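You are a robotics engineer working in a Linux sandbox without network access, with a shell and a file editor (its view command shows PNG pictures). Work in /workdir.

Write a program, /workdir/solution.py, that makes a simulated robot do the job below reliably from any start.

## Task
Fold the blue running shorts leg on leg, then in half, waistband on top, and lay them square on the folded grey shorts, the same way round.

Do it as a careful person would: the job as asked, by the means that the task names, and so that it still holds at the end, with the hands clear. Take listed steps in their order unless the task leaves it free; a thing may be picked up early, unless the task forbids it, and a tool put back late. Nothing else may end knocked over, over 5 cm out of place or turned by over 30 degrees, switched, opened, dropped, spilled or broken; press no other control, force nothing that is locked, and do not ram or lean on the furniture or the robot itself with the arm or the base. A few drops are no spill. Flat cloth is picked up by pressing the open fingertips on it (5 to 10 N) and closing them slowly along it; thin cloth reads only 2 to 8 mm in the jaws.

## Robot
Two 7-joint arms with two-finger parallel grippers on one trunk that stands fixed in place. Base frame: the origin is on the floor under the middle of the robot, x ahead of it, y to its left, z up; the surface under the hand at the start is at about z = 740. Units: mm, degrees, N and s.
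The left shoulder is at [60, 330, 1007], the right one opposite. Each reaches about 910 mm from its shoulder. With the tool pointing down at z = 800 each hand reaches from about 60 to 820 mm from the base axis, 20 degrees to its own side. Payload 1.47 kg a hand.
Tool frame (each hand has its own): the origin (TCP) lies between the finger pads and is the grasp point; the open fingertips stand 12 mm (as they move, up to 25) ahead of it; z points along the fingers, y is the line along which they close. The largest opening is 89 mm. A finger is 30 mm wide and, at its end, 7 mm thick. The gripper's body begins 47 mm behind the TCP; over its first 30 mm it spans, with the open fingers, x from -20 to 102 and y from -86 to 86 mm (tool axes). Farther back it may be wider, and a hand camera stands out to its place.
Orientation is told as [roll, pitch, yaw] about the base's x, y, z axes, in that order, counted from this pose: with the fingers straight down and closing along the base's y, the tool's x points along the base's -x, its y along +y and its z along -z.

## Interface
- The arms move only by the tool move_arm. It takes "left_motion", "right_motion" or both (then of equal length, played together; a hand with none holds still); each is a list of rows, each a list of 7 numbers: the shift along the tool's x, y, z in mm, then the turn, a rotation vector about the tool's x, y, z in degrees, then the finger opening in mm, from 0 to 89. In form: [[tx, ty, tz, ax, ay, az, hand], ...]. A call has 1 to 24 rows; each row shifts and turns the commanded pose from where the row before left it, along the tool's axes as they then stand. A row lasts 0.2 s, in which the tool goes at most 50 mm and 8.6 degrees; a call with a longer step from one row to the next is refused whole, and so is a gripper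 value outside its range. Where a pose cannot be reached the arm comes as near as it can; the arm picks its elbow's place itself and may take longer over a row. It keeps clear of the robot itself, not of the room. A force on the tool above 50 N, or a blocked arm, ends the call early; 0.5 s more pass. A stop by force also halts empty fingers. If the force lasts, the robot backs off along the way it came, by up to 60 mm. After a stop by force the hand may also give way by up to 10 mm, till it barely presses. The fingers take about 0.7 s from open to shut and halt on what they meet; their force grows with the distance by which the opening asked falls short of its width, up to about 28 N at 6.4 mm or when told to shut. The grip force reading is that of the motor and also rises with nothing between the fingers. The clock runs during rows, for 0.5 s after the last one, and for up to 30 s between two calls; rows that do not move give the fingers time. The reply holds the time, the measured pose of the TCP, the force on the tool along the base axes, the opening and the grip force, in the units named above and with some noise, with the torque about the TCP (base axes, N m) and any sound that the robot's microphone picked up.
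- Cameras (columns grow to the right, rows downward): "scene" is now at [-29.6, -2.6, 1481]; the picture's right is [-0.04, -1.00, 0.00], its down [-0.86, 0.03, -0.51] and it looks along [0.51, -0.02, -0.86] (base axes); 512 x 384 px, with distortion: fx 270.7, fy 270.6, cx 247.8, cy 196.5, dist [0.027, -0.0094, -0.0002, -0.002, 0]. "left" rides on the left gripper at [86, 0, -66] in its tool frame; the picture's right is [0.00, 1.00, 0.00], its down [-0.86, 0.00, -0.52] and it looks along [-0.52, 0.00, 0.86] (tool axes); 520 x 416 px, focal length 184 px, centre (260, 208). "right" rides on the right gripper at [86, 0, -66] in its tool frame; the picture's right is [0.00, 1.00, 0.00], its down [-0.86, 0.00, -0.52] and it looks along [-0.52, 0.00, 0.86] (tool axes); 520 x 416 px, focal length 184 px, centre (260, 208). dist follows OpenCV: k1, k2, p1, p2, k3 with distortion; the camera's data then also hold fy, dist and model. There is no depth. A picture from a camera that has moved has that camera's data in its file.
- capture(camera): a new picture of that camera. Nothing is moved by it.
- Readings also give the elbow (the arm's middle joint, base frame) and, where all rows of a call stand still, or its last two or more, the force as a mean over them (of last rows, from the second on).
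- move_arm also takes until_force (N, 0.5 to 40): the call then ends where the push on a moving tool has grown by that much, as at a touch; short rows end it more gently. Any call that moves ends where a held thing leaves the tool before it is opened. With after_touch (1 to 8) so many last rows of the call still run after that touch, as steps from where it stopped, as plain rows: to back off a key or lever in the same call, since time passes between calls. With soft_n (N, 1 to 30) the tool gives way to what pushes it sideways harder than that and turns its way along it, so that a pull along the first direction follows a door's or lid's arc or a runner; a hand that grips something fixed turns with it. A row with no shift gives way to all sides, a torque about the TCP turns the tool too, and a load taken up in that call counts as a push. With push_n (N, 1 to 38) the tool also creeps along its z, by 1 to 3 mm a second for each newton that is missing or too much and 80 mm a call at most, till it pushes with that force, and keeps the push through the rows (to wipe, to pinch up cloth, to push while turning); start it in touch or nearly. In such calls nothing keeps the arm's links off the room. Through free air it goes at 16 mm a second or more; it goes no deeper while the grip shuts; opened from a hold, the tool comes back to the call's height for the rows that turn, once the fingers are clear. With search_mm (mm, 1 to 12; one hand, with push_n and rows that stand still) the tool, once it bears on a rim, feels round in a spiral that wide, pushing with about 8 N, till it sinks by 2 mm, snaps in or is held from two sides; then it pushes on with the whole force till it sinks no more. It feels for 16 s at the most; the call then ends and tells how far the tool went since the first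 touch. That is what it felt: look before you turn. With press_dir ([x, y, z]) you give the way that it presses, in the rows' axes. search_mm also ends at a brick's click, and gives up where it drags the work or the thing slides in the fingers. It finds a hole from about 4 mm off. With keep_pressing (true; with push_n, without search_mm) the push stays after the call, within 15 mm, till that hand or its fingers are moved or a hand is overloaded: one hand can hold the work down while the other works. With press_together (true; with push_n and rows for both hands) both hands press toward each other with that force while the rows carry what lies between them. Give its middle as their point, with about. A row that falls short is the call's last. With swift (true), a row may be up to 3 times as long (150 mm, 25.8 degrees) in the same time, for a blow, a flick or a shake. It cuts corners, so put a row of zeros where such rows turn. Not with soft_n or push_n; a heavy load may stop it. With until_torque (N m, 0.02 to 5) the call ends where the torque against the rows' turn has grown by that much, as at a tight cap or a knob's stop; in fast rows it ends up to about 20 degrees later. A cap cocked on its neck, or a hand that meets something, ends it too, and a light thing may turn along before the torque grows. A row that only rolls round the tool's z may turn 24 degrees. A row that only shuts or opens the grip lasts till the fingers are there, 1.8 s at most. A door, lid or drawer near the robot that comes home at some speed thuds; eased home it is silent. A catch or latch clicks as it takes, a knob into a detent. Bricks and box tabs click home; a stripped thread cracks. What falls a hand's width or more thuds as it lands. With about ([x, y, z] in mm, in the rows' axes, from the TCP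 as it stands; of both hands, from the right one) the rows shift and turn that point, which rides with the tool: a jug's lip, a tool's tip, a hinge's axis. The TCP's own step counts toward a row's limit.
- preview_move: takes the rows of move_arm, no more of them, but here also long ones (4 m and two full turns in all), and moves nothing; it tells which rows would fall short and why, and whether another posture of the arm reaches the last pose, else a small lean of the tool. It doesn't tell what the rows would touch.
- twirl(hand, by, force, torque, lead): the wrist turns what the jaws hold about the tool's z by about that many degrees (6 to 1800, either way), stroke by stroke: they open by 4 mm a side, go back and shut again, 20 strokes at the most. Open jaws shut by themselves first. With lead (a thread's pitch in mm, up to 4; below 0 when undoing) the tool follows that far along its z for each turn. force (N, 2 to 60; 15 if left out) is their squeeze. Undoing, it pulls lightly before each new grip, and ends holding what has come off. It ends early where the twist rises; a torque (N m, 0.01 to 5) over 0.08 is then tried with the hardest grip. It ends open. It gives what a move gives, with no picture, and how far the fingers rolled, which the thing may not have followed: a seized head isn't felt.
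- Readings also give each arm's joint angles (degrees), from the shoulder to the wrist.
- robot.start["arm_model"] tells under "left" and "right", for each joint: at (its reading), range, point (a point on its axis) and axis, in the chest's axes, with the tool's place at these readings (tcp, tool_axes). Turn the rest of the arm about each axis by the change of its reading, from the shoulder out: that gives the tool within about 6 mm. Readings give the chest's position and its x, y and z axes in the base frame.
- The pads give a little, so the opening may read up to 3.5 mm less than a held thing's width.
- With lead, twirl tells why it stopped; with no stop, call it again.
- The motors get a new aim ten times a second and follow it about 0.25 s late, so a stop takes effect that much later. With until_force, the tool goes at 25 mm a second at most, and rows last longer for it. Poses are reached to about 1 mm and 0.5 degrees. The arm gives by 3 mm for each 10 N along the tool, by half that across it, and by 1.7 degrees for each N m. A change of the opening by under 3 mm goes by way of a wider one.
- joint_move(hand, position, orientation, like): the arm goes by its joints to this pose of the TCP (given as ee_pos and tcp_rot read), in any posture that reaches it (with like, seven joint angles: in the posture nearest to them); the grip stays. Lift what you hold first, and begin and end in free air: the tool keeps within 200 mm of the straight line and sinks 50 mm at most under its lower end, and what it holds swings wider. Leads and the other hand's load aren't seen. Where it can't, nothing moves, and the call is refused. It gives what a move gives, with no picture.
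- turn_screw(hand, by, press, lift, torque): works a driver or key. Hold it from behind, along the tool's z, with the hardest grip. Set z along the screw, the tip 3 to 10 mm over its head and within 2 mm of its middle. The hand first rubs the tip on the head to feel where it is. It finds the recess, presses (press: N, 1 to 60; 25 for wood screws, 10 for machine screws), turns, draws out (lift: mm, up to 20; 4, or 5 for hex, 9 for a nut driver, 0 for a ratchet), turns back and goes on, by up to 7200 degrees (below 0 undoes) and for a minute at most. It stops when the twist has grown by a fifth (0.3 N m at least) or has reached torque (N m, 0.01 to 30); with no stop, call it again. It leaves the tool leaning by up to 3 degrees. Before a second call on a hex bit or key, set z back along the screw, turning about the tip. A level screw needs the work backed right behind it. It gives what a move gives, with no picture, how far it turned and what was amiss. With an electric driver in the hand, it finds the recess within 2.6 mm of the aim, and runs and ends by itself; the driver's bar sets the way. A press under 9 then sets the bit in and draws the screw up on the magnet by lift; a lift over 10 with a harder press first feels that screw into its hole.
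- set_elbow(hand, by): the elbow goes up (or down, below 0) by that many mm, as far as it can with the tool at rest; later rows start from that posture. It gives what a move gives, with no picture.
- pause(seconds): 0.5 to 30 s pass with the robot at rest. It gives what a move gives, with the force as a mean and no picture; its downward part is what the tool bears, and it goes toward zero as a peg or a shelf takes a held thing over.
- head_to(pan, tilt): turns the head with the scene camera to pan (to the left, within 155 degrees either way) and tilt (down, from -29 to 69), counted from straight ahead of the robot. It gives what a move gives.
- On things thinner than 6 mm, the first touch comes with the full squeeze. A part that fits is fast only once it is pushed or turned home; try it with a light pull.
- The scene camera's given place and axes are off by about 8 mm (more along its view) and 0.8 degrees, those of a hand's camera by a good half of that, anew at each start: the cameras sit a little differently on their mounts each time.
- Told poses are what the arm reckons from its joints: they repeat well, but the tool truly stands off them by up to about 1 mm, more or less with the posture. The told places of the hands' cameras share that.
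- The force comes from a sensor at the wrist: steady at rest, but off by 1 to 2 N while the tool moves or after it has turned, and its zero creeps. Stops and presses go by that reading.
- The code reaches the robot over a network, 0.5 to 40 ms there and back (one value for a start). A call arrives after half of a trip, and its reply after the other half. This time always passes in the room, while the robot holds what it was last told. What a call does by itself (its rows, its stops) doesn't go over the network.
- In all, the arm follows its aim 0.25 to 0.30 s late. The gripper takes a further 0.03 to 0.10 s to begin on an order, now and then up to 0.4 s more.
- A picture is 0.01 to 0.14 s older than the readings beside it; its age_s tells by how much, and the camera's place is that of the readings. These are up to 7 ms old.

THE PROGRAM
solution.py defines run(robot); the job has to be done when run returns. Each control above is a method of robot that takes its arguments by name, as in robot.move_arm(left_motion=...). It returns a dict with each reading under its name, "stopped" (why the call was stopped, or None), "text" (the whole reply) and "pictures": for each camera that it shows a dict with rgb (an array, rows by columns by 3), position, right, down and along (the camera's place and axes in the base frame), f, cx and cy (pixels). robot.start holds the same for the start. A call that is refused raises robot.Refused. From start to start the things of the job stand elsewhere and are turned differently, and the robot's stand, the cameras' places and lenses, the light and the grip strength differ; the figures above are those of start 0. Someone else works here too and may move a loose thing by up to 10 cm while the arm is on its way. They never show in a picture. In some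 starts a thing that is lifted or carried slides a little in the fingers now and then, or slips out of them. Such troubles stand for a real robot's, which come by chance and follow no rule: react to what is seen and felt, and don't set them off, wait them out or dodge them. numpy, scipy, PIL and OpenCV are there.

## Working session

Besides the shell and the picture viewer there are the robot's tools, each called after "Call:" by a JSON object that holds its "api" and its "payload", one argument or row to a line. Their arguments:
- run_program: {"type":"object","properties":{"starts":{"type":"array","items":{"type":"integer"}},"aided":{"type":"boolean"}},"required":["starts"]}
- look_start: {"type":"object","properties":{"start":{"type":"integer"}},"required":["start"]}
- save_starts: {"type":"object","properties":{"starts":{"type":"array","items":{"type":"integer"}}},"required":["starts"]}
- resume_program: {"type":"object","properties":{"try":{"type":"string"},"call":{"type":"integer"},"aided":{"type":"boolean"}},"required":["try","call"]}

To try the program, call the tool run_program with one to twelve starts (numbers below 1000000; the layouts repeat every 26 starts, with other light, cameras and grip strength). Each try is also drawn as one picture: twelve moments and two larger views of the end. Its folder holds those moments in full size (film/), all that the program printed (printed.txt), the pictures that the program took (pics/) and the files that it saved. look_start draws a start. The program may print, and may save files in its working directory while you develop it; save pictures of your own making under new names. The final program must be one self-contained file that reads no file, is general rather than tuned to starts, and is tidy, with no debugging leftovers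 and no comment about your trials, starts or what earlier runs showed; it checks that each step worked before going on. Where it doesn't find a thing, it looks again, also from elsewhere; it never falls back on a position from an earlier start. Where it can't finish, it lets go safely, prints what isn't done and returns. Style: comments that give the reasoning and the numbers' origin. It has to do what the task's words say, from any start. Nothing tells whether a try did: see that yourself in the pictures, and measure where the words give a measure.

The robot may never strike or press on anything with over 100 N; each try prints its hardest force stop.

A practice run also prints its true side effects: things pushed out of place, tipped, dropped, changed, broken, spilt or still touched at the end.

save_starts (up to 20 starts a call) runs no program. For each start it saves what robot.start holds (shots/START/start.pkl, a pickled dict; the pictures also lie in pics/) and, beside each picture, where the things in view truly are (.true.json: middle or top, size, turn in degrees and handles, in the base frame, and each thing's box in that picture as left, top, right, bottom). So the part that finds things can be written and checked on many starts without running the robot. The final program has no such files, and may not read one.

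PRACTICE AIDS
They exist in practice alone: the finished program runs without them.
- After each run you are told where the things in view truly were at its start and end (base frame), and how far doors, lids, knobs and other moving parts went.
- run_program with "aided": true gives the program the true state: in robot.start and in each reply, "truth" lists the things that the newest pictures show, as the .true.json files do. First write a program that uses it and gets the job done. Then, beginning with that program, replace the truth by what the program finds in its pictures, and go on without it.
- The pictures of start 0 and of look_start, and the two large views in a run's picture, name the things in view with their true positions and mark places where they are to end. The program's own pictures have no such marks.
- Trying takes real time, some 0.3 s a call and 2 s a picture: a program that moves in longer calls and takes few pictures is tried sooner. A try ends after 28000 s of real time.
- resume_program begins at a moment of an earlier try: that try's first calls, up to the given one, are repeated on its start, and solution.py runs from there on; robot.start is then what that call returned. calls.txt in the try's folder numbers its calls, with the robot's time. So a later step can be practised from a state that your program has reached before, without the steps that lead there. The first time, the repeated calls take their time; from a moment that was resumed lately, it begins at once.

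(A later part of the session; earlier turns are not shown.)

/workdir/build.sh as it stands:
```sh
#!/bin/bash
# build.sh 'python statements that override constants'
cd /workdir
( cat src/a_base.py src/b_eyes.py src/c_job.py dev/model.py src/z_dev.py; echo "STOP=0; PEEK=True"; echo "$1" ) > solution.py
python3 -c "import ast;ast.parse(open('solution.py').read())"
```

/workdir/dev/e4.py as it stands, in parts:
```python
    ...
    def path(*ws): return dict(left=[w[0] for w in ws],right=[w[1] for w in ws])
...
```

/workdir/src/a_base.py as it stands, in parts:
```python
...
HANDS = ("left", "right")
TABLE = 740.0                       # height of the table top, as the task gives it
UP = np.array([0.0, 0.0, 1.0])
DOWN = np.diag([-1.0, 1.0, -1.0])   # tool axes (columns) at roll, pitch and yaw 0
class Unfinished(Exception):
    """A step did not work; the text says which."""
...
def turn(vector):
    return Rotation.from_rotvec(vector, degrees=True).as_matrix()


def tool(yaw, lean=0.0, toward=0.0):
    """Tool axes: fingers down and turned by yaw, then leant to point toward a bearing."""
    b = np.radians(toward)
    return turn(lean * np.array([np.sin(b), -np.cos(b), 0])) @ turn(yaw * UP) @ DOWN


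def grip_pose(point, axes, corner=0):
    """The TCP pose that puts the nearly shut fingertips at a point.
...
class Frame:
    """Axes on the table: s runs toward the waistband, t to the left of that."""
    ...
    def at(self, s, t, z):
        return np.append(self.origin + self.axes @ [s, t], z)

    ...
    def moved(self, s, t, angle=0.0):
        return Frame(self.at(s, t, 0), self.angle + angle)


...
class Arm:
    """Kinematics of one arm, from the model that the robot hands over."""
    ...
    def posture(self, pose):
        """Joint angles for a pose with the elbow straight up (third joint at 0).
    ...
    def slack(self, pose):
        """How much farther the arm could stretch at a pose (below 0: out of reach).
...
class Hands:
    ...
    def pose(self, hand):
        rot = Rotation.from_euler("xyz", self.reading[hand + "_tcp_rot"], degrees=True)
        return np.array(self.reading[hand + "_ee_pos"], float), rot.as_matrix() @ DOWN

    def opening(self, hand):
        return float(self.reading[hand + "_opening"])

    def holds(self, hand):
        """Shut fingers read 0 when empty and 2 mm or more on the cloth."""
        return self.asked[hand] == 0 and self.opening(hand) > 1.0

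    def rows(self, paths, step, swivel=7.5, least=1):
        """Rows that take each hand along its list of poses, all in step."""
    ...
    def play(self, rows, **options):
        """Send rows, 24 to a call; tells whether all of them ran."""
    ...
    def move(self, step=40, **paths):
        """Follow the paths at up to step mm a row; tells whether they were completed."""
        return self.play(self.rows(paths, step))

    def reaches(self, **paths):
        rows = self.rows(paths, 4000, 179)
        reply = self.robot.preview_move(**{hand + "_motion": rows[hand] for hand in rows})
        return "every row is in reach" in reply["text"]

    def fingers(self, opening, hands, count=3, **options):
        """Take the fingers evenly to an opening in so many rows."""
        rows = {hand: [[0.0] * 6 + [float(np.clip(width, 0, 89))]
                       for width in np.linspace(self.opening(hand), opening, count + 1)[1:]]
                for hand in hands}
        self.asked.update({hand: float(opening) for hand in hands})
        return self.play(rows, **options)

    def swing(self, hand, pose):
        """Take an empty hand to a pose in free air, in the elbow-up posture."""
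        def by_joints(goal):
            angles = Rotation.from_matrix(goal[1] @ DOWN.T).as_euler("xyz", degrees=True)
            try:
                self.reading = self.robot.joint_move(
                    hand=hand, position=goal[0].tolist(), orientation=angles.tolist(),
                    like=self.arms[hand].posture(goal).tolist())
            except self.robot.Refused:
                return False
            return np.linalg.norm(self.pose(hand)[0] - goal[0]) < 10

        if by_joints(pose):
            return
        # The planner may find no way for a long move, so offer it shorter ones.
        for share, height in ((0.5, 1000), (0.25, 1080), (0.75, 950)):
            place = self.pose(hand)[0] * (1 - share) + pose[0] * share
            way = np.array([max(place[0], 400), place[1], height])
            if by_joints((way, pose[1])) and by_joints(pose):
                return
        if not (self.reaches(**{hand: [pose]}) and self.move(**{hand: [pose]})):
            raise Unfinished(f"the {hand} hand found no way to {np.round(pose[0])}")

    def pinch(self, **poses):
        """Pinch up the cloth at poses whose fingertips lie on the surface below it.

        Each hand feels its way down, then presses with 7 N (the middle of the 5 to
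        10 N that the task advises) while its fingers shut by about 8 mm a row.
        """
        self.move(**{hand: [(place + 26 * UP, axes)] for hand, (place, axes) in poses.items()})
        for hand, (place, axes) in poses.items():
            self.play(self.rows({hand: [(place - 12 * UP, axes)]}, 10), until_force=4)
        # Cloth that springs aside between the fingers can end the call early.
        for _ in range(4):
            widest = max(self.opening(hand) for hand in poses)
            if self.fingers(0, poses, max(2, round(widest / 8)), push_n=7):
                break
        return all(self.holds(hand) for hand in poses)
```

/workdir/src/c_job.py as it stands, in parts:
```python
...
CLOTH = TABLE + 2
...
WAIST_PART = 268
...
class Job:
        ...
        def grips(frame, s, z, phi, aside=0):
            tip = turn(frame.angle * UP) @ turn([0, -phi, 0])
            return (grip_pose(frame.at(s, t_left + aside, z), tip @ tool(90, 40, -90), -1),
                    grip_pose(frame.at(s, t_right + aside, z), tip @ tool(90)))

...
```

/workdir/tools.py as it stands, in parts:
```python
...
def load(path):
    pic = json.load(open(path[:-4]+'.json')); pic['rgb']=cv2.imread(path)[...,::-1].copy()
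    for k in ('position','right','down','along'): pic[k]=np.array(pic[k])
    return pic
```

```bash
cd /workdir && cat src/c_job.py && cat src/z_dev.py && cat ov.py mont.py tools.py && ls runs | tail -20
```

```text
# ----------------------------------------------------------------------- job

CLOTH = TABLE + 2
EDGE_OPENING = 40
HEM_IN, WAIST_IN = (12, -13), (-21, -10)
HEM_OUT, WAIST_OUT = (5, 36), (-23, 30)
END_LEAN, END_Z, LET_GO = 0, (20, 14), 26
SWEEP = [(50, 4), (65, 70)]
WAIST_PART = 268
LAY = [(310, 300, 30), (300, 275, 30), (230, 200, 30), (130, 105, 25), (60, 50, 15), (25, 18, 10)]


class Job:
    def __init__(self, robot):
        self.robot = robot
        self.hands = Hands(robot)
        self.eyes = Eyes(robot, self.hands)

    def stand_back(self):
        self.hands.swing("left", (np.array([480.0, 480, 1000]), tool(180)))
        self.hands.swing("right", (np.array([450.0, -500, 1070]), tool(90)))
        self.hands.fingers(89, HANDS, 2)

    def look_down(self, place):
        self.hands.swing("right", (np.array([place[0], place[1], 1110]), tool(90)))
        return self.eyes.look("right")

    def carry(self, step, **paths):
        done = self.hands.move(step, **paths)
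        if not all(self.hands.holds(hand) for hand in paths):
            raise Unfinished("the cloth slipped out of the fingers")
        if not done:
            raise Unfinished("a move was cut short: " + self.hands.reading["text"][-300:])

    def fold_legs(self, shorts):
        hands, angle = self.hands, shorts.frame.angle
        hands.fingers(EDGE_OPENING, HANDS, 2)
        hover = Frame(shorts.hem[0], angle).at(-20, -80, 860)
        hands.swing("right", (hover, tool(angle + 180)))
        hem = find_corner(self.eyes.look("right"), shorts.hem[0], angle, (-1, 1), TABLE + 5)
        spot = Frame(hem, angle).at(*HEM_IN, CLOTH)
        for lean in range(0, 36, 2):
            twist = lean - 3
            pose = grip_pose(spot, tool(angle + 180 + twist, lean, angle + twist), -1)
            if hands.arms["right"].slack(pose) > 8:
                break
        note("lean", lean)
        if not hands.pinch(right=pose):
            raise Unfinished("no cloth")
        peek("right")
        self.carry(30, right=[grip_pose(spot + 26 * UP, tool(angle + 180 + twist, 35, angle + 90), -1)])
        hands.swing("left", (Frame(shorts.waist[0], angle).at(-24, -12, 860), tool(angle + 180)))
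        waist = find_corner(self.eyes.look("left"), shorts.waist[0], angle, (1, 1), TABLE + 10)
        if not hands.pinch(left=grip_pose(Frame(waist, angle).at(*WAIST_IN, CLOTH), tool(angle + 180))):
            raise Unfinished("no cloth")
        peek("left")

        tips = [place + axes @ [x, 0, 25] for x, (place, axes) in zip((0, -15), map(hands.pose, HANDS))]
        r_hem, r_waist = shorts.hem_half - HEM_OUT[1], shorts.waist_half - WAIST_OUT[1]
        s_waist = np.sqrt(np.sum((tips[0] - tips[1])[:2] ** 2) - (r_hem - r_waist) ** 2) / 2
        s_hem = -s_waist
        angle = bearing(tips[0] - tips[1]) + np.degrees(np.arctan2(r_hem - r_waist, 2 * s_waist))
        now = Frame((tips[0] + tips[1]) / 2, angle).moved(0, -(r_hem + r_waist) / 2)
        line = Frame((np.clip(now.origin[0], 500, 515), max(now.origin[1], 135)), np.clip(angle, -2, 6))
        drag = -line.local(now.origin)[1]
        note("line", now.origin, angle, line.origin, s_waist, r_hem, r_waist)
        angle = line.angle

        def arc(degrees):
            share = np.clip((degrees - 20) / 150, 0, 1)
            rise, out = 0.88 * np.sin(np.radians(degrees)), 0.98 * np.cos(np.radians(degrees))
            return (grip_pose(line.at(s_waist, r_waist * out, CLOTH + 8 + r_waist * rise), tool(angle + 180, 30 * share, angle)),
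                    grip_pose(line.at(s_hem, r_hem * out, CLOTH + 8 + r_hem * rise),
                              tool(angle + 180 + twist * (1 - 2 * share), 35 + (END_LEAN - 35) * share, angle + 90), -1))

        def both(*pairs):
            return {"left": [pair[0] for pair in pairs], "right": [pair[1] for pair in pairs]}

        self.carry(25, **both([(place - line.at(0, drag, 0) + line.at(0, 0, 0), axes) for place, axes in arc(8)], arc(14)))
        self.carry(30, **both(*map(arc, (45, 67, 90, 113))))
        hem = find_corner(self.eyes.look("right"), line.at(-shorts.length / 2, -shorts.hem_half, 0), angle, (-1, -1), TABLE + 4)
        waist = find_corner(self.eyes.look("left"), line.at(shorts.length / 2, -shorts.waist_half, 0), angle, (1, -1), TABLE + 6)
        note("corners", hem, waist)
        angle = bearing(waist - hem) - np.degrees(np.arctan2(shorts.hem_half - shorts.waist_half, shorts.length))
        ends = (grip_pose(Frame(waist, angle).at(*WAIST_OUT, CLOTH + END_Z[0]), arc(180)[0][1]),
                grip_pose(Frame(hem, angle).at(*HEM_OUT, CLOTH + END_Z[1]), arc(180)[1][1], -1))
        fix = [(end[0] - plan[0]) * [1, 1, 0] for end, plan in zip(ends, arc(180))]
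        note("fix", fix, angle)
        self.carry(25, **both(*[[(place + share * shift, axes) for (place, axes), shift in zip(arc(degrees), fix)]
                                for degrees, share in ((135, 0.6), (155, 1), (168, 1))], ends))
        peek("left", "right")
        hands.fingers(LET_GO, HANDS, 2)
        out = line.at(0, -1, 0) - line.at(0, 0, 0)
        hands.move(20, **both(*[[(place + far * out + high * UP, axes) for place, axes in ends] for far, high in SWEEP]))
        peek("left", "right")
        return Frame(hem, angle).moved(shorts.length / 2, shorts.hem_half / 2)

    def fold_and_lay(self, parcel, pile):
        hands = self.hands
        left, right = parcel.across(-WAIST_PART)
        t_left, t_right = -32, right + 35
        note("across", left, right)

        def grips(frame, s, z, phi, aside=0):
            tip = turn(frame.angle * UP) @ turn([0, -phi, 0])
            return (grip_pose(frame.at(s, t_left + aside, z), tip @ tool(90, 40, -90), -1),
                    grip_pose(frame.at(s, t_right + aside, z), tip @ tool(90)))

        def both(*pairs):
            return {"left": [pair[0] for pair in pairs], "right": [pair[1] for pair in pairs]}

        for hand, pose in reversed(list(zip(HANDS, grips(parcel.frame, -WAIST_PART, CLOTH + 100, 0)))):
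            hands.swing(hand, pose)
        hands.fingers(56, HANDS, 2)
        peek("left", "right")
        if not hands.pinch(**dict(zip(HANDS, grips(parcel.frame, -WAIST_PART, CLOTH, 0)))):
            raise Unfinished("no cloth")
        self.carry(20, **both(grips(parcel.frame, -WAIST_PART, CLOTH + 80, 0)))
        peek("left", "right")
        self.carry(30, **both(grips(parcel.frame, -WAIST_PART, CLOTH + 330, 0)))
        peek("scene")
        corner = pile.moved(-139, 155)
        path = []
        for s, height, phi in LAY:
            options = [(aside + 0.7 * more, aside, more) for aside in range(0, 200, 3) for more in range(0, 31, 5)]
            for _, aside, more in sorted(options):
                pair = grips(corner, s, PILE_TOP + 5 + height, phi + more, aside)
                if hands.arms["left"].slack(pair[0]) > 5:
                    break
            note("lay", s, height, phi + more, aside)
            path.append(pair)
        note("reach", hands.reaches(**both(*path)))
        self.carry(30, **both(path[0]))
        peek("left", "right", "scene")
        self.carry(25, **both(*path[1:4]))
        peek("left", "right")
        self.carry(20, **both(*path[4:]))
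        peek("left", "right")
        hands.fingers(50, HANDS, 2)
        hands.move(25, **both([(place + corner.at(-10, 0, 72) - corner.at(0, 0, 0), axes) for place, axes in path[-1]]))
        hands.move(left=[(np.array([450.0, 100, 950]), hands.pose("left")[1])])

    def run(self):
        self.stand_back()
        for hand in HANDS:
            self.eyes.look(hand)
        shorts = find_open(self.eyes.look("scene"))
        place = self.fold_legs(shorts) if shorts else Frame((500, -40), 2)
        self.stand_back()
        pile = find_pile(self.eyes.look("scene"))[0]
        pile, share, score = find_pile(self.look_down(pile.origin), pile)
        note("pile", pile.origin, pile.angle, share, score)
        parcel = Parcel(self.look_down(place.origin), place, TABLE + 10)
        note("parcel", parcel.frame.origin, parcel.frame.angle, parcel.length, parcel.width, parcel.area, parcel.skew)
        if STOP == 1:
            return
        self.fold_and_lay(parcel, pile)
        self.stand_back()
        parcel = Parcel(self.look_down(pile.origin), pile, PILE_TOP + 15)
        rim = pile.local(parcel.frame.world(parcel.rim))
        note("result", rim.min(0), rim.max(0), parcel.frame.angle - pile.angle, parcel.area, parcel.skew)


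def run(robot):
    Job(robot).run()

# ================= development wrapper
import time as _time
np.set_printoptions(precision=1, suppress=True, linewidth=200)
_log = open('log.txt', 'w')
def note(*a):
    a=[round(float(x),2) if isinstance(x,(float,np.floating)) else x for x in a]
    print('##', *a, file=_log, flush=True); print(*a)
def peek(*cams):
    if PEEK:
        for c in cams: _proxy.capture(camera=c)
class _Proxy:
    def __init__(s, r):
        s.r = r; s.n = 0; s.Refused = r.Refused; s.start = dict(r.start); s.truth=None
        if 'left_ee_pos' not in s.start: s.start.update(r.pause(seconds=0.5))
        s.start.setdefault('arm_model', MODEL['arm_model'])
        if s.start['arm_model'] is MODEL['arm_model']: s.start.update({k:MODEL[k] for k in ('chest axes','chest position')})
    def __getattr__(s, name):
        def call(**kw):
            s.n += 1; t = _time.time()
            try: L = getattr(s.r, name)(**kw)
            except s.r.Refused as e:
                print(s.n, name, 'REFUSED', e, file=_log, flush=True); raise
            hs = [h for h in HANDS if h + '_motion' in kw or kw.get('hand') == h]
            out = [s.n, name, kw.get('camera', ''), *[f'{k}={v}' for k, v in kw.items() if k in ('until_force', 'push_n')], '%.0fs' % (_time.time() - t)]
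            if 'left_ee_pos' in L and name != 'preview_move':
                out += ['t', L['time_s']] + [f"{h[0]} {[round(v) for v in L[h+'_ee_pos']]} {[round(v) for v in L[h+'_tcp_rot']]} F{L[h+'_ft_force']} o{L[h+'_opening']} q{[round(v) for v in L[h+'_joint angles']]}" for h in hs]
            ex = [l for l in L['text'].split('\n') if not l.startswith(('time_s', 'left_', 'right_', 'chest', 'head', 'left joints', 'right joints'))]
            if name != 'capture': out += [x[:260] for x in ex]
            for T in L.get('truth') or []:
                if 'blue' in T['name']:
                    x = f"T {T['own_corners']} top {T['top_z']} neck {T.get('neck')}".replace('.0', '')
                    if x != s.truth: out.append('\n      ' + x)
                    s.truth = x
            print(*out, file=_log, flush=True)
            return L
        return call
_run = run
def run(robot):
    global _proxy
    _proxy = _Proxy(robot)
    _run(_proxy)
# ov.py RUN [picture index from the end] : top views of the last right-hand picture of each start
import sys,glob,cv2,numpy as np
from tools import *
ims=[]
for run in sys.argv[2:]:
  for d in sorted(glob.glob(f'runs/{run}_*')):
    f=sorted(glob.glob(d+'/pics/*right.png'))[-1]; p=load(f)
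    c=p['position']+np.array([0,86,0]); mode=sys.argv[1]
    hx,hy=(290,200) if mode=='1' else (210,210)
    im=ortho(p,752 if mode=='1' else 785,(int(c[0])-hx,int(c[0])+hx),(int(c[1])-hy,int(c[1])+hy),1,False)
    im=np.clip(255*(im/np.percentile(im,90)*.8)**.75,0,255).astype('u1').copy()
    cv2.putText(im,d[5:],(4,16),0,0.55,(0,255,255),2); ims.append(im)
n=min(len(ims),4)
while len(ims)%n: ims.append(ims[0]*0)
cv2.imwrite('pics/m.png',np.vstack([np.hstack(ims[i:i+n]) for i in range(0,len(ims),n)]))
import sys,glob,cv2,numpy as np,os
# mont.py run [pattern] [cols] [scale] [from] [to]
run=sys.argv[1]; pat=sys.argv[2] if len(sys.argv)>2 else 'pics/*.png'; cols=int(sys.argv[3]) if len(sys.argv)>3 else 3
sc=float(sys.argv[4]) if len(sys.argv)>4 else 1
d=sorted(glob.glob(f'runs/{run}*'))[0]
fs=[f for f in sorted(glob.glob(d+'/'+pat)) if not os.path.basename(f).startswith('000')]
if len(sys.argv)>5: fs=fs[int(sys.argv[5]):int(sys.argv[6])]
ims=[]
for f in fs:
    im=cv2.imread(f); im=cv2.resize(im,(int(520*sc),int(520*sc*im.shape[0]/im.shape[1])),interpolation=cv2.INTER_AREA if sc<1 else cv2.INTER_CUBIC)
    im=(255*(im/255.)**0.8).astype('u1')
    cv2.putText(im,os.path.basename(f)[:-4],(4,16),0,0.55,(0,255,255),2); ims.append(im)
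H=max(i.shape[0] for i in ims)
ims=[np.pad(i,((0,H-i.shape[0]),(0,0),(0,0))) for i in ims]
while len(ims)%cols: ims.append(ims[0]*0)
cv2.imwrite('pics/m.png',np.vstack([np.hstack(ims[i:i+cols]) for i in range(0,len(ims),cols)])); print(len(fs))
import cv2, numpy as np, json, pickle
def project(pic, P):
    d = np.asarray(P, float) - np.asarray(pic['position'])
    z = d @ np.asarray(pic['along']); 
    zz = np.maximum(z,1e-3)
    x = d @ np.asarray(pic['right']) / zz; y = d @ np.asarray(pic['down']) / zz
    if pic.get('dist') is not None:
        k1,k2,p1,p2,k3 = pic['dist']; r2 = x*x+y*y
        g = 1+k1*r2+k2*r2*r2+k3*r2**3
        x, y = x*g+2*p1*x*y+p2*(r2+2*x*x), y*g+p1*(r2+2*y*y)+2*p2*x*y
        z = np.where(r2>3,-1,z)
    u = pic['cx']+pic['f']*x; v = pic['cy']+pic.get('fy',pic['f'])*y
    return np.where(z>1,u,-1e4), np.where(z>1,v,-1e4)
def ortho(pic, z=742, xr=(150,900), yr=(-850,500), s=1.0, grid=True):
    xs = np.arange(xr[1], xr[0], -s); ys = np.arange(yr[1], yr[0], -s)
    X,Y = np.meshgrid(xs,ys,indexing='ij')
    u,v = project(pic, np.stack([X,Y,np.full_like(X,z)],-1))
    im = cv2.remap(pic['rgb'], u.astype('f4'), v.astype('f4'), cv2.INTER_CUBIC)
    im = im[...,::-1].copy()
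    if grid:
        for x in range(int(np.ceil(xr[0]/100)*100), int(xr[1]), 100):
            r=int((xr[1]-x)/s); cv2.putText(im,str(x),(2,r),0,0.4,(0,255,255),1)
            for y in range(int(np.ceil(yr[0]/100)*100), int(yr[1]), 100):
                c=int((yr[1]-y)/s); cv2.drawMarker(im,(c,r),(0,255,255),0,7,1)
        for y in range(int(np.ceil(yr[0]/100)*100), int(yr[1]), 100):
            c=int((yr[1]-y)/s); cv2.putText(im,str(y),(c-10,12),0,0.4,(0,255,255),1)
    return im
def load(path):
    pic = json.load(open(path[:-4]+'.json')); pic['rgb']=cv2.imread(path)[...,::-1].copy()
    for k in ('position','right','down','along'): pic[k]=np.array(pic[k])
    return pic
010_start0
010_start12
010_start14
010_start16
010_start19
010_start2
010_start21
010_start24
010_start3
010_start5
010_start7
010_start8
011_start3
011_start8
012_start19
012_start3
012_start8
013_start19
013_start5
013_start8
```

```bash
cd /workdir && python3 ov.py 2 013 && cat runs/013_start19/log.txt | cut -c1-330 | tail -60
```

```text
40 joint_move  2s t 67.8 r [499, -136, 868] [0, 0, 95] F[0.2, 0.0, 0.3] o88.8 q[25, 9, -1, 123, 0, 48, 109]
41 joint_move  2s t 70.4 l [480, 71, 871] [0, 40, 95] F[-0.1, -0.5, 0.4] o88.8 q[20, 6, 2, 134, 64, 40, -115]
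42 move_arm  1s t 71.8 l [480, 71, 872] [0, 40, 95] F[-0.4, -0.6, 0.4] o55.7 q[20, 6, 2, 134, 64, 40, -115] r [499, -136, 867] [0, 0, 95] F[0.1, 0.1, 0.2] o56.0 q[25, 9, -1, 123, 0, 48, 108]
43 capture left 1s
44 capture right 0s
45 move_arm  1s t 73.0 l [480, 72, 796] [0, 40, 95] F[-0.1, -0.1, 0.2] o55.7 q[19, 17, 4, 132, 76, 35, -129] r [499, -137, 793] [0, 0, 95] F[0.2, 0.1, 0.1] o55.7 q[24, 18, -1, 126, 0, 36, 108]
46 move_arm  until_force=4 8s t 74.8 l [480, 71, 774] [0, 40, 96] F[0.0, -0.2, 0.0] o55.7 q[18, 21, 4, 131, 79, 34, -133] stopped in row 4 (left hand): the force on the tool changed by as much as was asked; the commanded pose now lies on the row's line, as far along as the tool got 
      T [[301, -206, 754], [301, -223, 742], [766, -66, 744], [763, -59, 760]] top 769 neck [751, 125, 753]
47 move_arm  until_force=4 11s t 76.9 r [500, -136, 767] [0, 0, 95] F[-0.4, -0.2, 2.4] o56.0 q[25, 21, -1, 126, 1, 32, 108] stopped in row 4 (right hand): the force on the tool changed by as much as was asked; the commanded pose now lies on the row's line, as far along as the tool got 
      T [[301, -206, 755], [301, -223, 742], [766, -66, 744], [763, -59, 760]] top 766 neck [752, 125, 753]
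48 move_arm  push_n=7 39s t 81.2 l [483, 65, 772] [0, 40, 95] F[-0.1, 0.8, 8.5] o3.5 q[18, 22, 5, 130, 79, 34, -133] r [501, -136, 771] [0, 0, 95] F[0.9, 0.6, 6.5] o8.0 q[24, 21, -1, 126, 1, 32, 108] 
      T [[327, -208, 755], [320, -225, 742], [757, -73, 745], [750, -69, 761]] top 777 neck [743, 114, 759]
49 move_arm  12s t 82.7 l [478, 71, 847] [1, 40, 96] F[0.2, -1.6, -0.6] o3.2 q[19, 9, 3, 134, 68, 38, -119] r [498, -136, 844] [0, 0, 95] F[-0.1, 1.9, -0.1] o8.0 q[25, 12, -1, 124, 0, 44, 109] 
      T [[353, -209, 753], [346, -226, 742], [726, -78, 745], [718, -74, 760]] top 844 neck [716, 110, 757]
50 capture left 1s
51 capture right 1s 
      T [[354, -209, 753], [346, -226, 742], [726, -78, 744], [718, -74, 760]] top 843 neck [716, 110, 757]
52 move_arm  16s t 85.2 l [479, 71, 1100] [0, 40, 95] F[0.4, -1.4, -1.7] o3.5 q[16, -11, 1, 117, 42, 64, -84] r [498, -137, 1095] [0, 0, 95] F[0.0, 1.6, -2.0] o8.0 q[24, 1, 0, 95, 0, 85, 108] 
      T [[459, -179, 894], [493, -202, 875], [530, -91, 807], [554, -85, 827]] top 1094 neck [538, 90, 815]
53 capture scene 1s 
      T [[461, -180, 894], [491, -201, 875], [530, -91, 807], [556, -85, 828]] top 1094 neck [539, 90, 815]
## lay 310 300 60 117
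## lay 300 275 55 111
## lay 230 200 50 69
## lay 130 105 35 36
## lay 60 50 15 30
## lay 25 18 10 27
54 preview_move  1s every row is in reach 
      T [[458, -178, 895], [490, -201, 876], [522, -92, 806], [550, -86, 827]] top 1095 neck [534, 89, 814]
## reach True
55 move_arm  22s t 89.1 l [632, -350, 1090] [-66, 19, 60] F[0.4, -0.3, -1.2] o3.2 q[57, 62, -18, 38, -12, 15, -40] r [658, -556, 1084] [-60, 0, 96] F[-0.2, 0.4, -1.1] o6.7 q[23, 7, -51, 112, 82, 32, -3] 
      T [[667, -606, 891], [710, -619, 877], [699, -509, 808], [728, -500, 838]] top 1089 neck [726, -337, 827]
56 capture left 1s 
      T [[666, -607, 891], [708, -621, 877], [699, -510, 808], [728, -500, 838]] top 1088 neck [725, -339, 826]
57 capture right 1s 
      T [[667, -607, 891], [704, -623, 878], [698, -511, 808], [725, -501, 838]] top 1088 neck [724, -341, 825]
58 capture scene 1s 
      T [[669, -606, 891], [700, -624, 878], [695, -511, 808], [722, -501, 837]] top 1088 neck [724, -341, 825]
59 move_arm  15s t 92.5 l [473, -449, 900] [-43, 32, 70] F[0.2, 0.0, 0.1] o3.2 q[68, 74, -15, 36, -7, 22, -21] r [496, -655, 898] [-35, 0, 96] F[-0.1, 1.0, -0.9] o6.4 q[12, 16, -59, 125, 68, 43, -10] 
      T [[582, -666, 773], [634, -679, 772], [698, -541, 741], [709, -547, 756]] top 899 neck [647, -370, 751]
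60 capture left 1s
61 capture right 1s 
      T [[582, -666, 773], [634, -679, 772], [698, -541, 741], [709, -547, 755]] top 899 neck [647, -370, 751]
62 move_arm  15s t 94.8 l [379, -468, 821] [-13, 39, 88] F[1.2, -0.4, 1.3] o3.2 q[67, 75, 2, 39, 3, 24, -23] r [404, -674, 816] [-10, 0, 96] F[1.1, 1.4, 0.6] o6.4 q[12, 28, -62, 126, 49, 44, 1] 
      T [[575, -672, 773], [606, -697, 774], [666, -587, 775], [655, -598, 794]] top 815 neck [639, -412, 784]
63 capture left 1s 
      T [[575, -672, 773], [606, -697, 774], [666, -587, 775], [655, -598, 793]] top 815 neck [639, -412, 784]
64 capture right 1s 
      T [[575, -672, 773], [606, -697, 774], [666, -587, 775], [655, -598, 794]] top 815 neck [639, -412, 783]
65 move_arm  9s t 96.7 l [380, -468, 819] [-13, 39, 88] F[-0.2, 0.0, 0.0] o50.4 q[67, 76, 2, 38, 3, 25, -23] r [403, -674, 816] [-10, 0, 96] F[0.0, 0.1, 0.0] o50.4 q[12, 28, -62, 126, 49, 44, 1] 
      T [[575, -672, 773], [606, -697, 774], [666, -587, 774], [656, -599, 790]] top 809 neck [640, -412, 778]
66 move_arm  5s t 97.8 l [370, -468, 888] [-13, 39, 88] F[0.0, -0.2, -0.5] o49.9 q[69, 66, -1, 44, 7, 29, -23] r [394, -675, 886] [-10, 0, 96] F[0.0, 0.4, -0.3] o50.4 q[26, 19, -78, 126, 36, 50, 9] 
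      T [[575, -672, 773], [606, -697, 774], [666, -587, 774], [656, -599, 790]] top 812 neck [640, -412, 778]
67 move_arm  2s t 101.8 l [452, 99, 950] [-13, 40, 88] F[-0.1, 0.0, 0.1] o50.4 q[-33, -22, 50, 143, 73, 51, -119]
68 joint_move  2s t 105.2 l [480, 480, 1001] [0, 0, -180] F[-0.1, 0.3, -0.2] o49.9 q[-20, -6, 1, 118, 0, 68, -20]
69 joint_move  1s t 108.3 r [450, -500, 1070] [0, 0, 90] F[-0.3, 0.0, 0.0] o50.4 q[-23, -10, 0, 111, 0, 79, 67]
70 move_arm  1s t 109.7 l [480, 480, 1000] [0, 0, -180] F[-0.1, 0.2, -0.3] o88.8 q[-20, -6, 1, 118, 0, 68, -20] r [450, -500, 1070] [0, 0, 90] F[-0.3, 0.0, -0.1] o88.8 q[-23, -10, 0, 111, 0, 79, 67]
71 joint_move  1s t 111.3 r [515, -608, 1110] [0, 0, 90] F[0.0, 0.3, -0.1] o88.8 q[-33, 12, 2, 78, 0, 89, 59]
72 capture right 1s
## result [-152. -102.] [146. 194.] -1.87 73564.0 -3.13
```

View /workdir/pics/m.png

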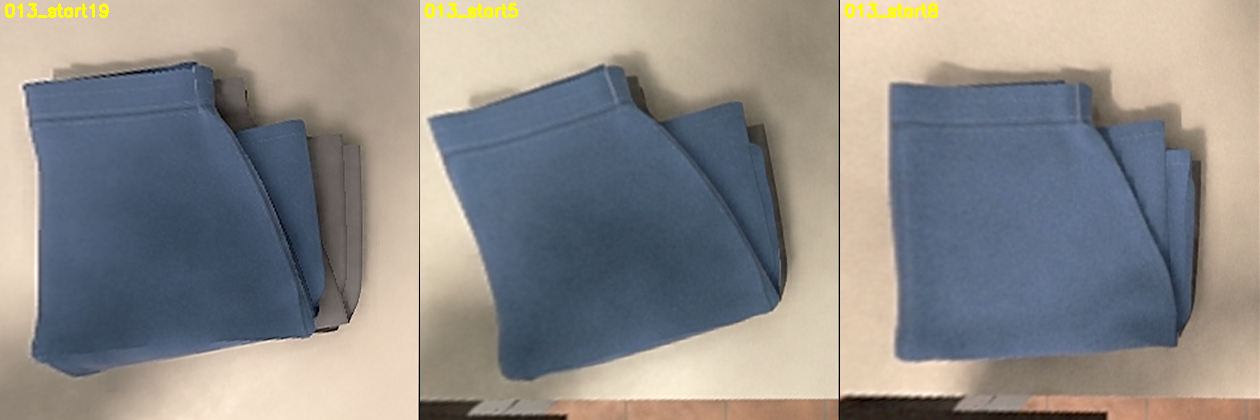

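```bash
cd /workdir && ls runs/013_start8 runs/013_start8/film && cat runs/013_start8/printed.txt | tail -20 && cat > /tmp/reach.py <<'E'
import sys,pickle,json,glob
sys.path.insert(0,'/workdir')
exec(open('src/a_base.py').read())
st=pickle.load(open('shots/0/start.pkl','rb'))
L=Arm(st,'left');R=Arm(st,'right')
piles={}
for k in range(26):
    for f in glob.glob(f'shots/{k}/pics/*.true.json'):
        T=json.load(open(f))
        T=T if isinstance(T,list) else T.get('things',T)
        for t in T:
            if 'grey' in t['name']: piles[k]=t
print(piles[0])
E
python3 /tmp/reach.py
```

```text
runs/013_start8:
calls.txt
film
film.png
log.txt
pics
printed.txt
solution.py

runs/013_start8/film:
00_0s.png
01_9s.png
02_16s.png
03_32s.png
04_45s.png
05_63s.png
06_65s.png
07_79s.png
08_89s.png
09_99s.png
10_105s.png
11_114s.png
lean 22
line [500.4 137.7] 2.88 [500.4 137.7] 217.75 277.13 161.0
corners [ 280.5 -189.9] [747.5 -54.1]
fix [array([ -2.4, -16. ,   0. ]), array([-12.3,  -9.3,   0. ])] 2.0
pile [ 414.  -419.1] 2.62 0.81 0.41
parcel [738.9 117.7] 3.37 481.16 303.67 120984.0 1.7
across 1.81 -272.4
lay 310 300 30 0
lay 300 275 30 0
lay 230 200 30 0
lay 130 105 25 0
lay 60 50 15 0
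lay 25 18 10 0
reach True
result [-140. -142.] [138. 162.] 0.92 76112.0 1.99
{'name': 'folded grey shorts', 'centre': [441.0, -531.0, 764.0], 'size': [317.0, 278.0, 16.0], 'yaw': -106.0, 'tilt': 0, 'foot_top_z': [756.0, 772.0], 'box': [0, 178, 24, 227]}
```

```bash
cd /workdir && grep -n "##\|joint_move\|stopped" runs/013_start8/log.txt | cut -c1-260 | head -60
```

```text
1:1 joint_move  2s t 3.3 l [480, 480, 1000] [0, 0, -180] F[-0.3, 0.7, -0.6] o89.0 q[-18, -6, -2, 118, 0, 68, -19] 
3:2 joint_move  2s t 8.2 r [450, -500, 1070] [0, 0, 90] F[0.3, 0.1, -0.2] o89.0 q[-22, -10, -2, 111, 0, 79, 66]
9:8 joint_move  1s t 13.4 r [254, 336, 860] [0, 0, -178] F[0.9, 0.2, -0.1] o40.3 q[74, 54, 0, 54, 0, 72, 72]
11:## lean 22
13:11 move_arm  until_force=4 5s t 17.5 r [274, 405, 770] [0, 22, -159] F[-0.2, 0.2, 1.5] o40.3 q[69, 74, 28, 39, -51, 63, 75] stopped in row 5 (right hand): the force on the tool changed by as much as was asked; the commanded pose now lies on the row's line, 
20:15 joint_move  9s t 29.1 l [739, 295, 859] [0, 0, -178] F[0.0, 1.2, -0.9] o40.0 q[3, 49, 0, 62, 0, 69, 5] 
25:18 move_arm  until_force=4 12s t 32.1 l [708, 312, 768] [0, 0, -178] F[0.0, -0.1, 1.7] o40.0 q[2, 48, 0, 79, 0, 52, 3] stopped in row 4 (left hand): the force on the tool changed by as much as was asked; the commanded pose now lies on the row's line, as far
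30:## line [500.4 137.7] 2.88 [500.4 137.7] 217.75 277.13 161.0
39:## corners [ 280.5 -189.9] [747.5 -54.1]
40:## fix [array([ -2.4, -16. ,   0. ]), array([-12.3,  -9.3,   0. ])] 2.0
53:32 joint_move  1s t 59.3 l [480, 482, 1000] [0, 0, -180] F[-0.4, -0.4, -0.2] o25.6 q[-15, -6, -5, 118, 0, 67, -19]
54:33 joint_move  3s t 62.5 r [450, -500, 1070] [0, 0, 90] F[-0.1, 0.2, 0.3] o25.9 q[-24, -10, 1, 111, 0, 79, 66]
57:36 joint_move  1s t 66.9 r [410, -406, 1110] [0, 0, 90] F[-0.2, 0.3, 0.0] o89.0 q[-13, -23, 0, 116, 0, 87, 78]
59:## pile [ 414.  -419.1] 2.62 0.81 0.41
60:38 joint_move  2s t 69.5 r [516, -26, 1110] [0, 0, 90] F[-0.2, 0.0, -0.1] o89.0 q[33, 16, 1, 73, 0, 91, 124]
62:## parcel [738.9 117.7] 3.37 481.16 303.67 120984.0 1.7
63:## across 1.81 -272.4
64:40 joint_move  1s t 72.2 r [485, -134, 867] [0, 0, 93] F[0.0, 0.2, 0.0] o89.0 q[27, 7, -2, 126, 0, 47, 111]
65:41 joint_move  2s t 74.8 l [473, 74, 870] [0, 40, 93] F[-0.1, -0.3, 0.2] o88.3 q[17, 6, 4, 134, 63, 41, -116]
70:46 move_arm  until_force=4 7s t 79.2 l [473, 74, 771] [0, 40, 93] F[-0.2, 0.2, 2.0] o55.7 q[19, 21, 4, 132, 79, 35, -135] stopped in row 4 (left hand): the force on the tool changed by as much as was asked; the commanded pose now lies on the row's line, as 
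72:47 move_arm  until_force=4 9s t 81.2 r [485, -135, 767] [0, 0, 94] F[-0.2, 0.3, 1.9] o56.0 q[26, 20, -2, 129, 1, 32, 110] stopped in row 4 (right hand): the force on the tool changed by as much as was asked; the commanded pose now lies on the row's line, as
84:## lay 310 300 30 0
85:## lay 300 275 30 0
86:## lay 230 200 30 0
87:## lay 130 105 25 0
88:## lay 60 50 15 0
89:## lay 25 18 10 0
92:## reach True
113:68 joint_move  2s t 108.4 l [481, 479, 999] [0, 0, 180] F[-0.2, 0.3, -0.3] o49.6 q[-20, -6, 0, 118, 0, 68, -19]
114:69 joint_move  1s t 110.4 r [450, -499, 1070] [0, 0, 90] F[-0.1, -0.1, 0.3] o49.9 q[-23, -10, 0, 111, 0, 79, 67]
116:71 joint_move  2s t 114.2 r [415, -420, 1110] [0, 0, 90] F[0.2, 0.2, 0.2] o89.0 q[-14, -21, 0, 114, 0, 87, 76]
118:## result [-140. -142.] [138. 162.] 0.92 76112.0 1.99
```

```bash
cd /workdir && cat >> /tmp/reach.py <<'E'
piles.setdefault(2,None);piles.setdefault(16,None)
for k in sorted(piles):
    t=piles[k]
    if t is None: print(k,'?'); continue
    p=Frame(t['centre'],t['yaw']+90); c=p.moved(-139,150)
    out=[]
    for s,h in ((300,275),(230,200),(130,105),(25,18)):
        best=[]
        for lean in (40,55):
            b=-999
            for phi in ((10,15,20) if s<50 else (20,30,40,50,60)):
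                tip=turn(c.angle*UP)@turn([0,-phi,0])
                b=max(b,L.slack(grip_pose(c.at(s,-18,772+h),tip@tool(90,lean,-90),-1)))
            best.append(round(b))
        out.append(best)
    print(k,t['centre'][:2],t['yaw']+90,out, np.round(c.at(25,-240,0)[:2]))
E
python3 /tmp/reach.py; grep -h "pile" runs/010_start2/log.txt runs/010_start16/log.txt | head
```

```text
{'name': 'folded grey shorts', 'centre': [441.0, -531.0, 764.0], 'size': [317.0, 278.0, 16.0], 'yaw': -106.0, 'tilt': 0, 'foot_top_z': [756.0, 772.0], 'box': [0, 178, 24, 227]}
0 [441.0, -531.0] -16.0 [[-42, -42], [16, 18], [82, 86], [108, 121]] [ 307. -586.]
1 [497.0, -518.0] 4.0 [[-1, 10], [41, 50], [80, 88], [89, 108]] [ 390. -616.]
2 ?
3 [484.0, -513.0] 13.0 [[32, 52], [62, 81], [80, 102], [81, 104]] [ 393. -626.]
4 [442.0, -521.0] 15.0 [[50, 75], [73, 99], [81, 111], [79, 106]] [ 355. -637.]
5 [425.0, -569.0] 15.0 [[16, 44], [35, 65], [40, 72], [37, 65]] [ 338. -685.]
6 [523.0, -526.0] -1.0 [[-38, -31], [10, 16], [61, 65], [77, 94]] [ 407. -614.]
7 [459.0, -537.0] -16.0 [[-58, -58], [1, 3], [68, 72], [95, 108]] [ 325. -592.]
8 [408.0, -393.0] 0.0 [[139, 148], [187, 194], [231, 236], [242, 257]] [ 294. -483.]
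9 [533.0, -504.0] 12.0 [[9, 24], [44, 58], [71, 87], [75, 96]] [ 440. -616.]
10 [399.0, -505.0] -4.0 [[42, 51], [88, 96], [133, 138], [145, 163]] [ 279. -587.]
11 [494.0, -437.0] 17.0 [[95, 116], [124, 145], [139, 164], [139, 162]] [ 411. -556.]
12 [554.0, -519.0] -3.0 [[-59, -54], [-7, -2], [49, 52], [69, 86]] [ 435. -603.]
13 [434.0, -533.0] -2.0 [[6, 15], [50, 58], [94, 100], [105, 124]] [ 317. -619.]
14 [495.0, -484.0] 5.0 [[30, 41], [72, 81], [111, 119], [120, 138]] [ 389. -584.]
16 ?
18 [472.0, -523.0] 19.0 [[39, 68], [58, 88], [62, 95], [59, 87]] [ 394. -645.]
19 [518.0, -612.0] 6.0 [[-84, -70], [-47, -35], [-15, -2], [-9, 13]] [ 414. -713.]
20 [470.0, -526.0] 7.0 [[16, 31], [52, 65], [82, 96], [86, 107]] [ 368. -629.]
21 [409.0, -404.0] 0.0 [[130, 139], [177, 184], [221, 226], [232, 247]] [ 295. -494.]
22 [501.0, -519.0] 14.0 [[20, 40], [49, 69], [66, 89], [67, 91]] [ 412. -634.]
24 [483.0, -581.0] -4.0 [[-67, -59], [-20, -13], [30, 34], [45, 64]] [ 363. -663.]
25 [449.0, -485.0] 1.0 [[45, 55], [89, 97], [131, 138], [141, 159]] [ 337. -577.]grep: runs/010_start2/log.txt: No such file or directory
grep: runs/010_start16/log.txt: No such file or directory
```

```bash
cd /workdir && python3 - <<'E'
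import re
p='src/a_base.py'; s=open(p).read()
old=s[s.index('    def swing(self'):s.index('    def pinch(self')]
new='''    def swing(self, hand, pose):
        """Take an empty hand to a pose in free air, in the elbow-up posture."""
        def raised(place, axes):
            return np.append(place[:2], max(place[2], FREE_AIR)), axes

        def by_joints(goal):
            angles = Rotation.from_matrix(goal[1] @ DOWN.T).as_euler("xyz", degrees=True)
            try:
                self.reading = self.robot.joint_move(
                    hand=hand, position=goal[0].tolist(), orientation=angles.tolist(),
                    like=self.arms[hand].posture(goal).tolist())
            except self.robot.Refused:
                return False
            return np.linalg.norm(self.pose(hand)[0] - goal[0]) < 10

        def by_stages():
            """The planner may find no way for a long move, so offer it shorter ones."""
            for share, height in ((0.5, 1000), (0.25, 1080), (0.75, 950)):
                place = self.pose(hand)[0] * (1 - share) + pose[0] * share
                if by_joints((np.array([max(place[0], 400), place[1], height]), pose[1])) and by_joints(above):
                    return True
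            return self.reaches(**{hand: [above]}) and self.move(**{hand: [above]})

        above = raised(*pose)
        if self.pose(hand)[0][2] < FREE_AIR - 5:
            self.move(**{hand: [raised(*self.pose(hand))]})
        if not (by_joints(above) or by_stages()):
            raise Unfinished(f"the {hand} hand found no way to {np.round(pose[0])}")
        if pose[0][2] < FREE_AIR:
            self.move(**{hand: [pose]})

'''
s=s.replace(old,new)
s=s.replace('''UP = np.array''','''FREE_AIR = TABLE + 200              # joint moves may sink 50 mm and swing the 110 mm wide hand
UP = np.array''',1)
open(p,'w').write(s)
p='src/z_dev.py'; s=open(p).read()
s=s.replace("""                    s.truth = x
""","""                    s.truth = x
                if 'grey' in T['name']:
                    x = f"G {T['centre']} {T['yaw']+90}".replace('.0', '')
                    if x != s.grey: out.append('\\n      ' + x)
                    s.grey = x
""").replace("s.truth=None","s.truth=s.grey=None")
s=s.replace("print('##', *a, file=_log, flush=True); print(*a)","print('##', *a, file=_log, flush=True)\n    if a[0] in LOUD: print(*a)")
s=s.replace("def peek","LOUD=('result',)\ndef peek")
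open(p,'w').write(s)
p='src/c_job.py'; s=open(p).read()
s=s.replace("t_left, t_right = -32, right + 35","t_left, t_right = T_LEFT, right + 35")
s=s.replace("tip @ tool(90, 40, -90), -1)","tip @ tool(90, LEAN_LEFT, -90), -1)")
s=s.replace("WAIST_PART = 268","WAIST_PART = 268\nT_LEFT, LEAN_LEFT = -18, 52")
s=s.replace("corner = pile.moved(-139, 155)","corner = pile.moved(-139, 149)")
s=s.replace("""        if not hands.pinch(**dict(zip(HANDS, grips(parcel.frame, -WAIST_PART, CLOTH, 0)))):
            raise Unfinished("no cloth")
""","""        for hand, pose in zip(HANDS, grips(parcel.frame, -WAIST_PART, CLOTH, 0)):
            if not hands.pinch(hand, pose):
                raise Unfinished("no cloth")
""")
s=s.replace("hands.pinch(right=pose)",'hands.pinch("right", pose)').replace("hands.pinch(left=grip_pose",'hands.pinch("left", grip_pose')
s=s.replace("slack(pair[0]) > 5","slack(pair[0]) > 4")
open(p,'w').write(s)
p='src/a_base.py'; s=open(p).read()
old=s[s.index('    def pinch(self'):]
new='''    def pinch(self, hand, pose):
        """Pinch up the cloth at a pose whose fingertips lie on the surface below it.

        The hand feels its way down, then presses straight down with 7 N (the middle of
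        the 5 to 10 N that the task advises) while its fingers shut by about 8 mm a row.
        """
        place, axes = pose
        self.move(**{hand: [(place + 36 * UP, axes)]})
        self.play(self.rows({hand: [(place - 12 * UP, axes)]}, 10), until_force=4)
        # Cloth that springs aside between the fingers can end the call early.
        for _ in range(4):
            count = max(2, round(self.opening(hand) / 8))
            if self.fingers(0, [hand], count, push_n=7, press_dir=(-UP @ axes).tolist()):
                break
        return self.holds(hand)
'''
s=s.replace(old,new)
open(p,'w').write(s)
E
./build.sh 'PEEK=True'
```

```text
(no output)
```

Call:
{"api": "run_program", "payload": {
  "starts": [45,54,68],
  "aided": true
}}

```text
start 45: the program crashed; ended at 29 s after 23 calls; force stops 0; side effects: run shorts is still touched; picture: runs/014_start45/film.png
truly, at the start (base frame, mm): blue running shorts middle [503.0, -90.0, 743.0], its own corners (two of the hem, then the upper outer ends) [[254.0, 219.0, 746.0], [276.0, -415.0, 746.0], [751.0, -280.0, 747.0], [737.0, 112.0, 751.0]], the middle of its top edge [745.0, -82.0, 742.0], 100% lying open; folded grey shorts middle [518.0, -612.0, 764.0], turned -84.0 degrees; folded black shorts middle [511.0, -607.0, 748.0], turned -86.0 degrees
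truly, at the end (base frame, mm): blue running shorts middle [499.0, -83.0, 743.0], its own corners (two of the hem, then the upper outer ends) [[258.0, 200.0, 766.0], [279.0, -413.0, 745.0], [744.0, -274.0, 745.0], [734.0, 116.0, 750.0]], the middle of its top edge [738.0, -77.0, 742.0], 100% lying open
Traceback (most recent call last):
  File "solution.py", line 748, in run
    _run(_proxy)
    ~~~~^^^^^^^^
  File "solution.py", line 699, in run
    Job(robot).run()
    ~~~~~~~~~~~~~~^^
  File "solution.py", line 682, in run
    place = self.fold_legs(shorts) if shorts else Frame((500, -40), 2)
            ~~~~~~~~~~~~~~^^^^^^^^
  File "solution.py", line 585, in fold_legs
    hands.swing("left", (Frame(shorts.waist[0], angle).at(-24, -12, 860), tool(angle + 180)))
    ~~~~~~~~~~~^^^^^^^^^^^^^^^^^^^^^^^^^^^^^^^^^^^^^^^^^^^^^^^^^^^^^^^^^^^^^^^^^^^^^^^^^^^^^^
  File "solution.py", line 219, in swing
    raise Unfinished(f"the {hand} hand found no way to {np.round(pose[0])}")
<run_path>.Unfinished: the left hand found no way to [740.  93. 860.]

start 54: the program crashed; ended at 101 s after 63 calls; force stops 0; side effects: run shorts is still touched; picture: runs/014_start54/film.png
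truly, at the start (base frame, mm): blue running shorts middle [503.0, 10.0, 743.0], its own corners (two of the hem, then the upper outer ends) [[254.0, 319.0, 746.0], [276.0, -315.0, 746.0], [751.0, -180.0, 747.0], [737.0, 212.0, 751.0]], the middle of its top edge [745.0, 18.0, 742.0], 100% lying open; folded grey shorts middle [557.0, -519.0, 764.0], turned -102.0 degrees; folded black shorts middle [553.0, -512.0, 748.0], turned -105.0 degrees
truly, at the end (base frame, mm): blue running shorts middle [772.0, -262.0, 928.0], its own corners (two of the hem, then the upper outer ends) [[745.0, -488.0, 886.0], [689.0, -153.0, 741.0], [782.0, -85.0, 770.0], [800.0, -400.0, 839.0]], the middle of its top edge [849.0, -247.0, 836.0], 13% lying open; folded grey shorts middle [557.0, -519.0, 764.0], turned -102.0 degrees; folded black shorts middle [553.0, -512.0, 748.0], turned -105.0 degrees
Traceback (most recent call last):
  File "solution.py", line 748, in run
    _run(_proxy)
    ~~~~^^^^^^^^
  File "solution.py", line 699, in run
    Job(robot).run()
    ~~~~~~~~~~~~~~^^
  File "solution.py", line 691, in run
    self.fold_and_lay(parcel, pile)
    ~~~~~~~~~~~~~~~~~^^^^^^^^^^^^^^
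  File "solution.py", line 667, in fold_and_lay
    self.carry(30, **both(path[0]))
    ~~~~~~~~~~^^^^^^^^^^^^^^^^^^^^^
  File "solution.py", line 566, in carry
    raise Unfinished("a move was cut short: " + self.hands.reading["text"][-300:])
<run_path>.Unfinished: a move was cut short: [165.0, -333.9, 1286.1]
left joints allow a turn about the tool's z of: [50.0, -300.0]
right joints allow a turn about the tool's z of: [140.0, -330.0]
chest position: [0.2, -0.2, 1006.9]
chest axes: [[1.0, -0.0001, -0.0002], [0.0001, 1.0, 0.0001], [0.0002, -0.0001, 1.0]]
head pan, tilt: [5.6, 60.6]

start 68: the program ran to its end; ended at 118 s after 81 calls; force stops 0; side effects: none; picture: runs/014_start68/film.png
truly, at the start (base frame, mm): blue running shorts middle [503.0, 10.0, 743.0], its own corners (two of the hem, then the upper outer ends) [[254.0, 319.0, 746.0], [276.0, -315.0, 746.0], [751.0, -180.0, 747.0], [737.0, 212.0, 751.0]], the middle of its top edge [745.0, 18.0, 742.0], 100% lying open; folded grey shorts middle [496.0, -515.0, 764.0], turned -98.0 degrees; folded black shorts middle [490.0, -509.0, 748.0], turned -101.0 degrees
truly, at the end (base frame, mm): blue running shorts middle [484.0, -489.0, 781.0], its own corners (two of the hem, then the upper outer ends) [[513.0, -647.0, 773.0], [572.0, -646.0, 773.0], [632.0, -557.0, 775.0], [617.0, -576.0, 783.0]], the middle of its top edge [652.0, -393.0, 795.0], 32% lying open; folded grey shorts middle [496.0, -515.0, 764.0], turned -98.0 degrees; folded black shorts middle [490.0, -509.0, 748.0], turned -101.0 degrees
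result [-146. -146.] [138. 158.] 1.63 77560.0 1.65
```

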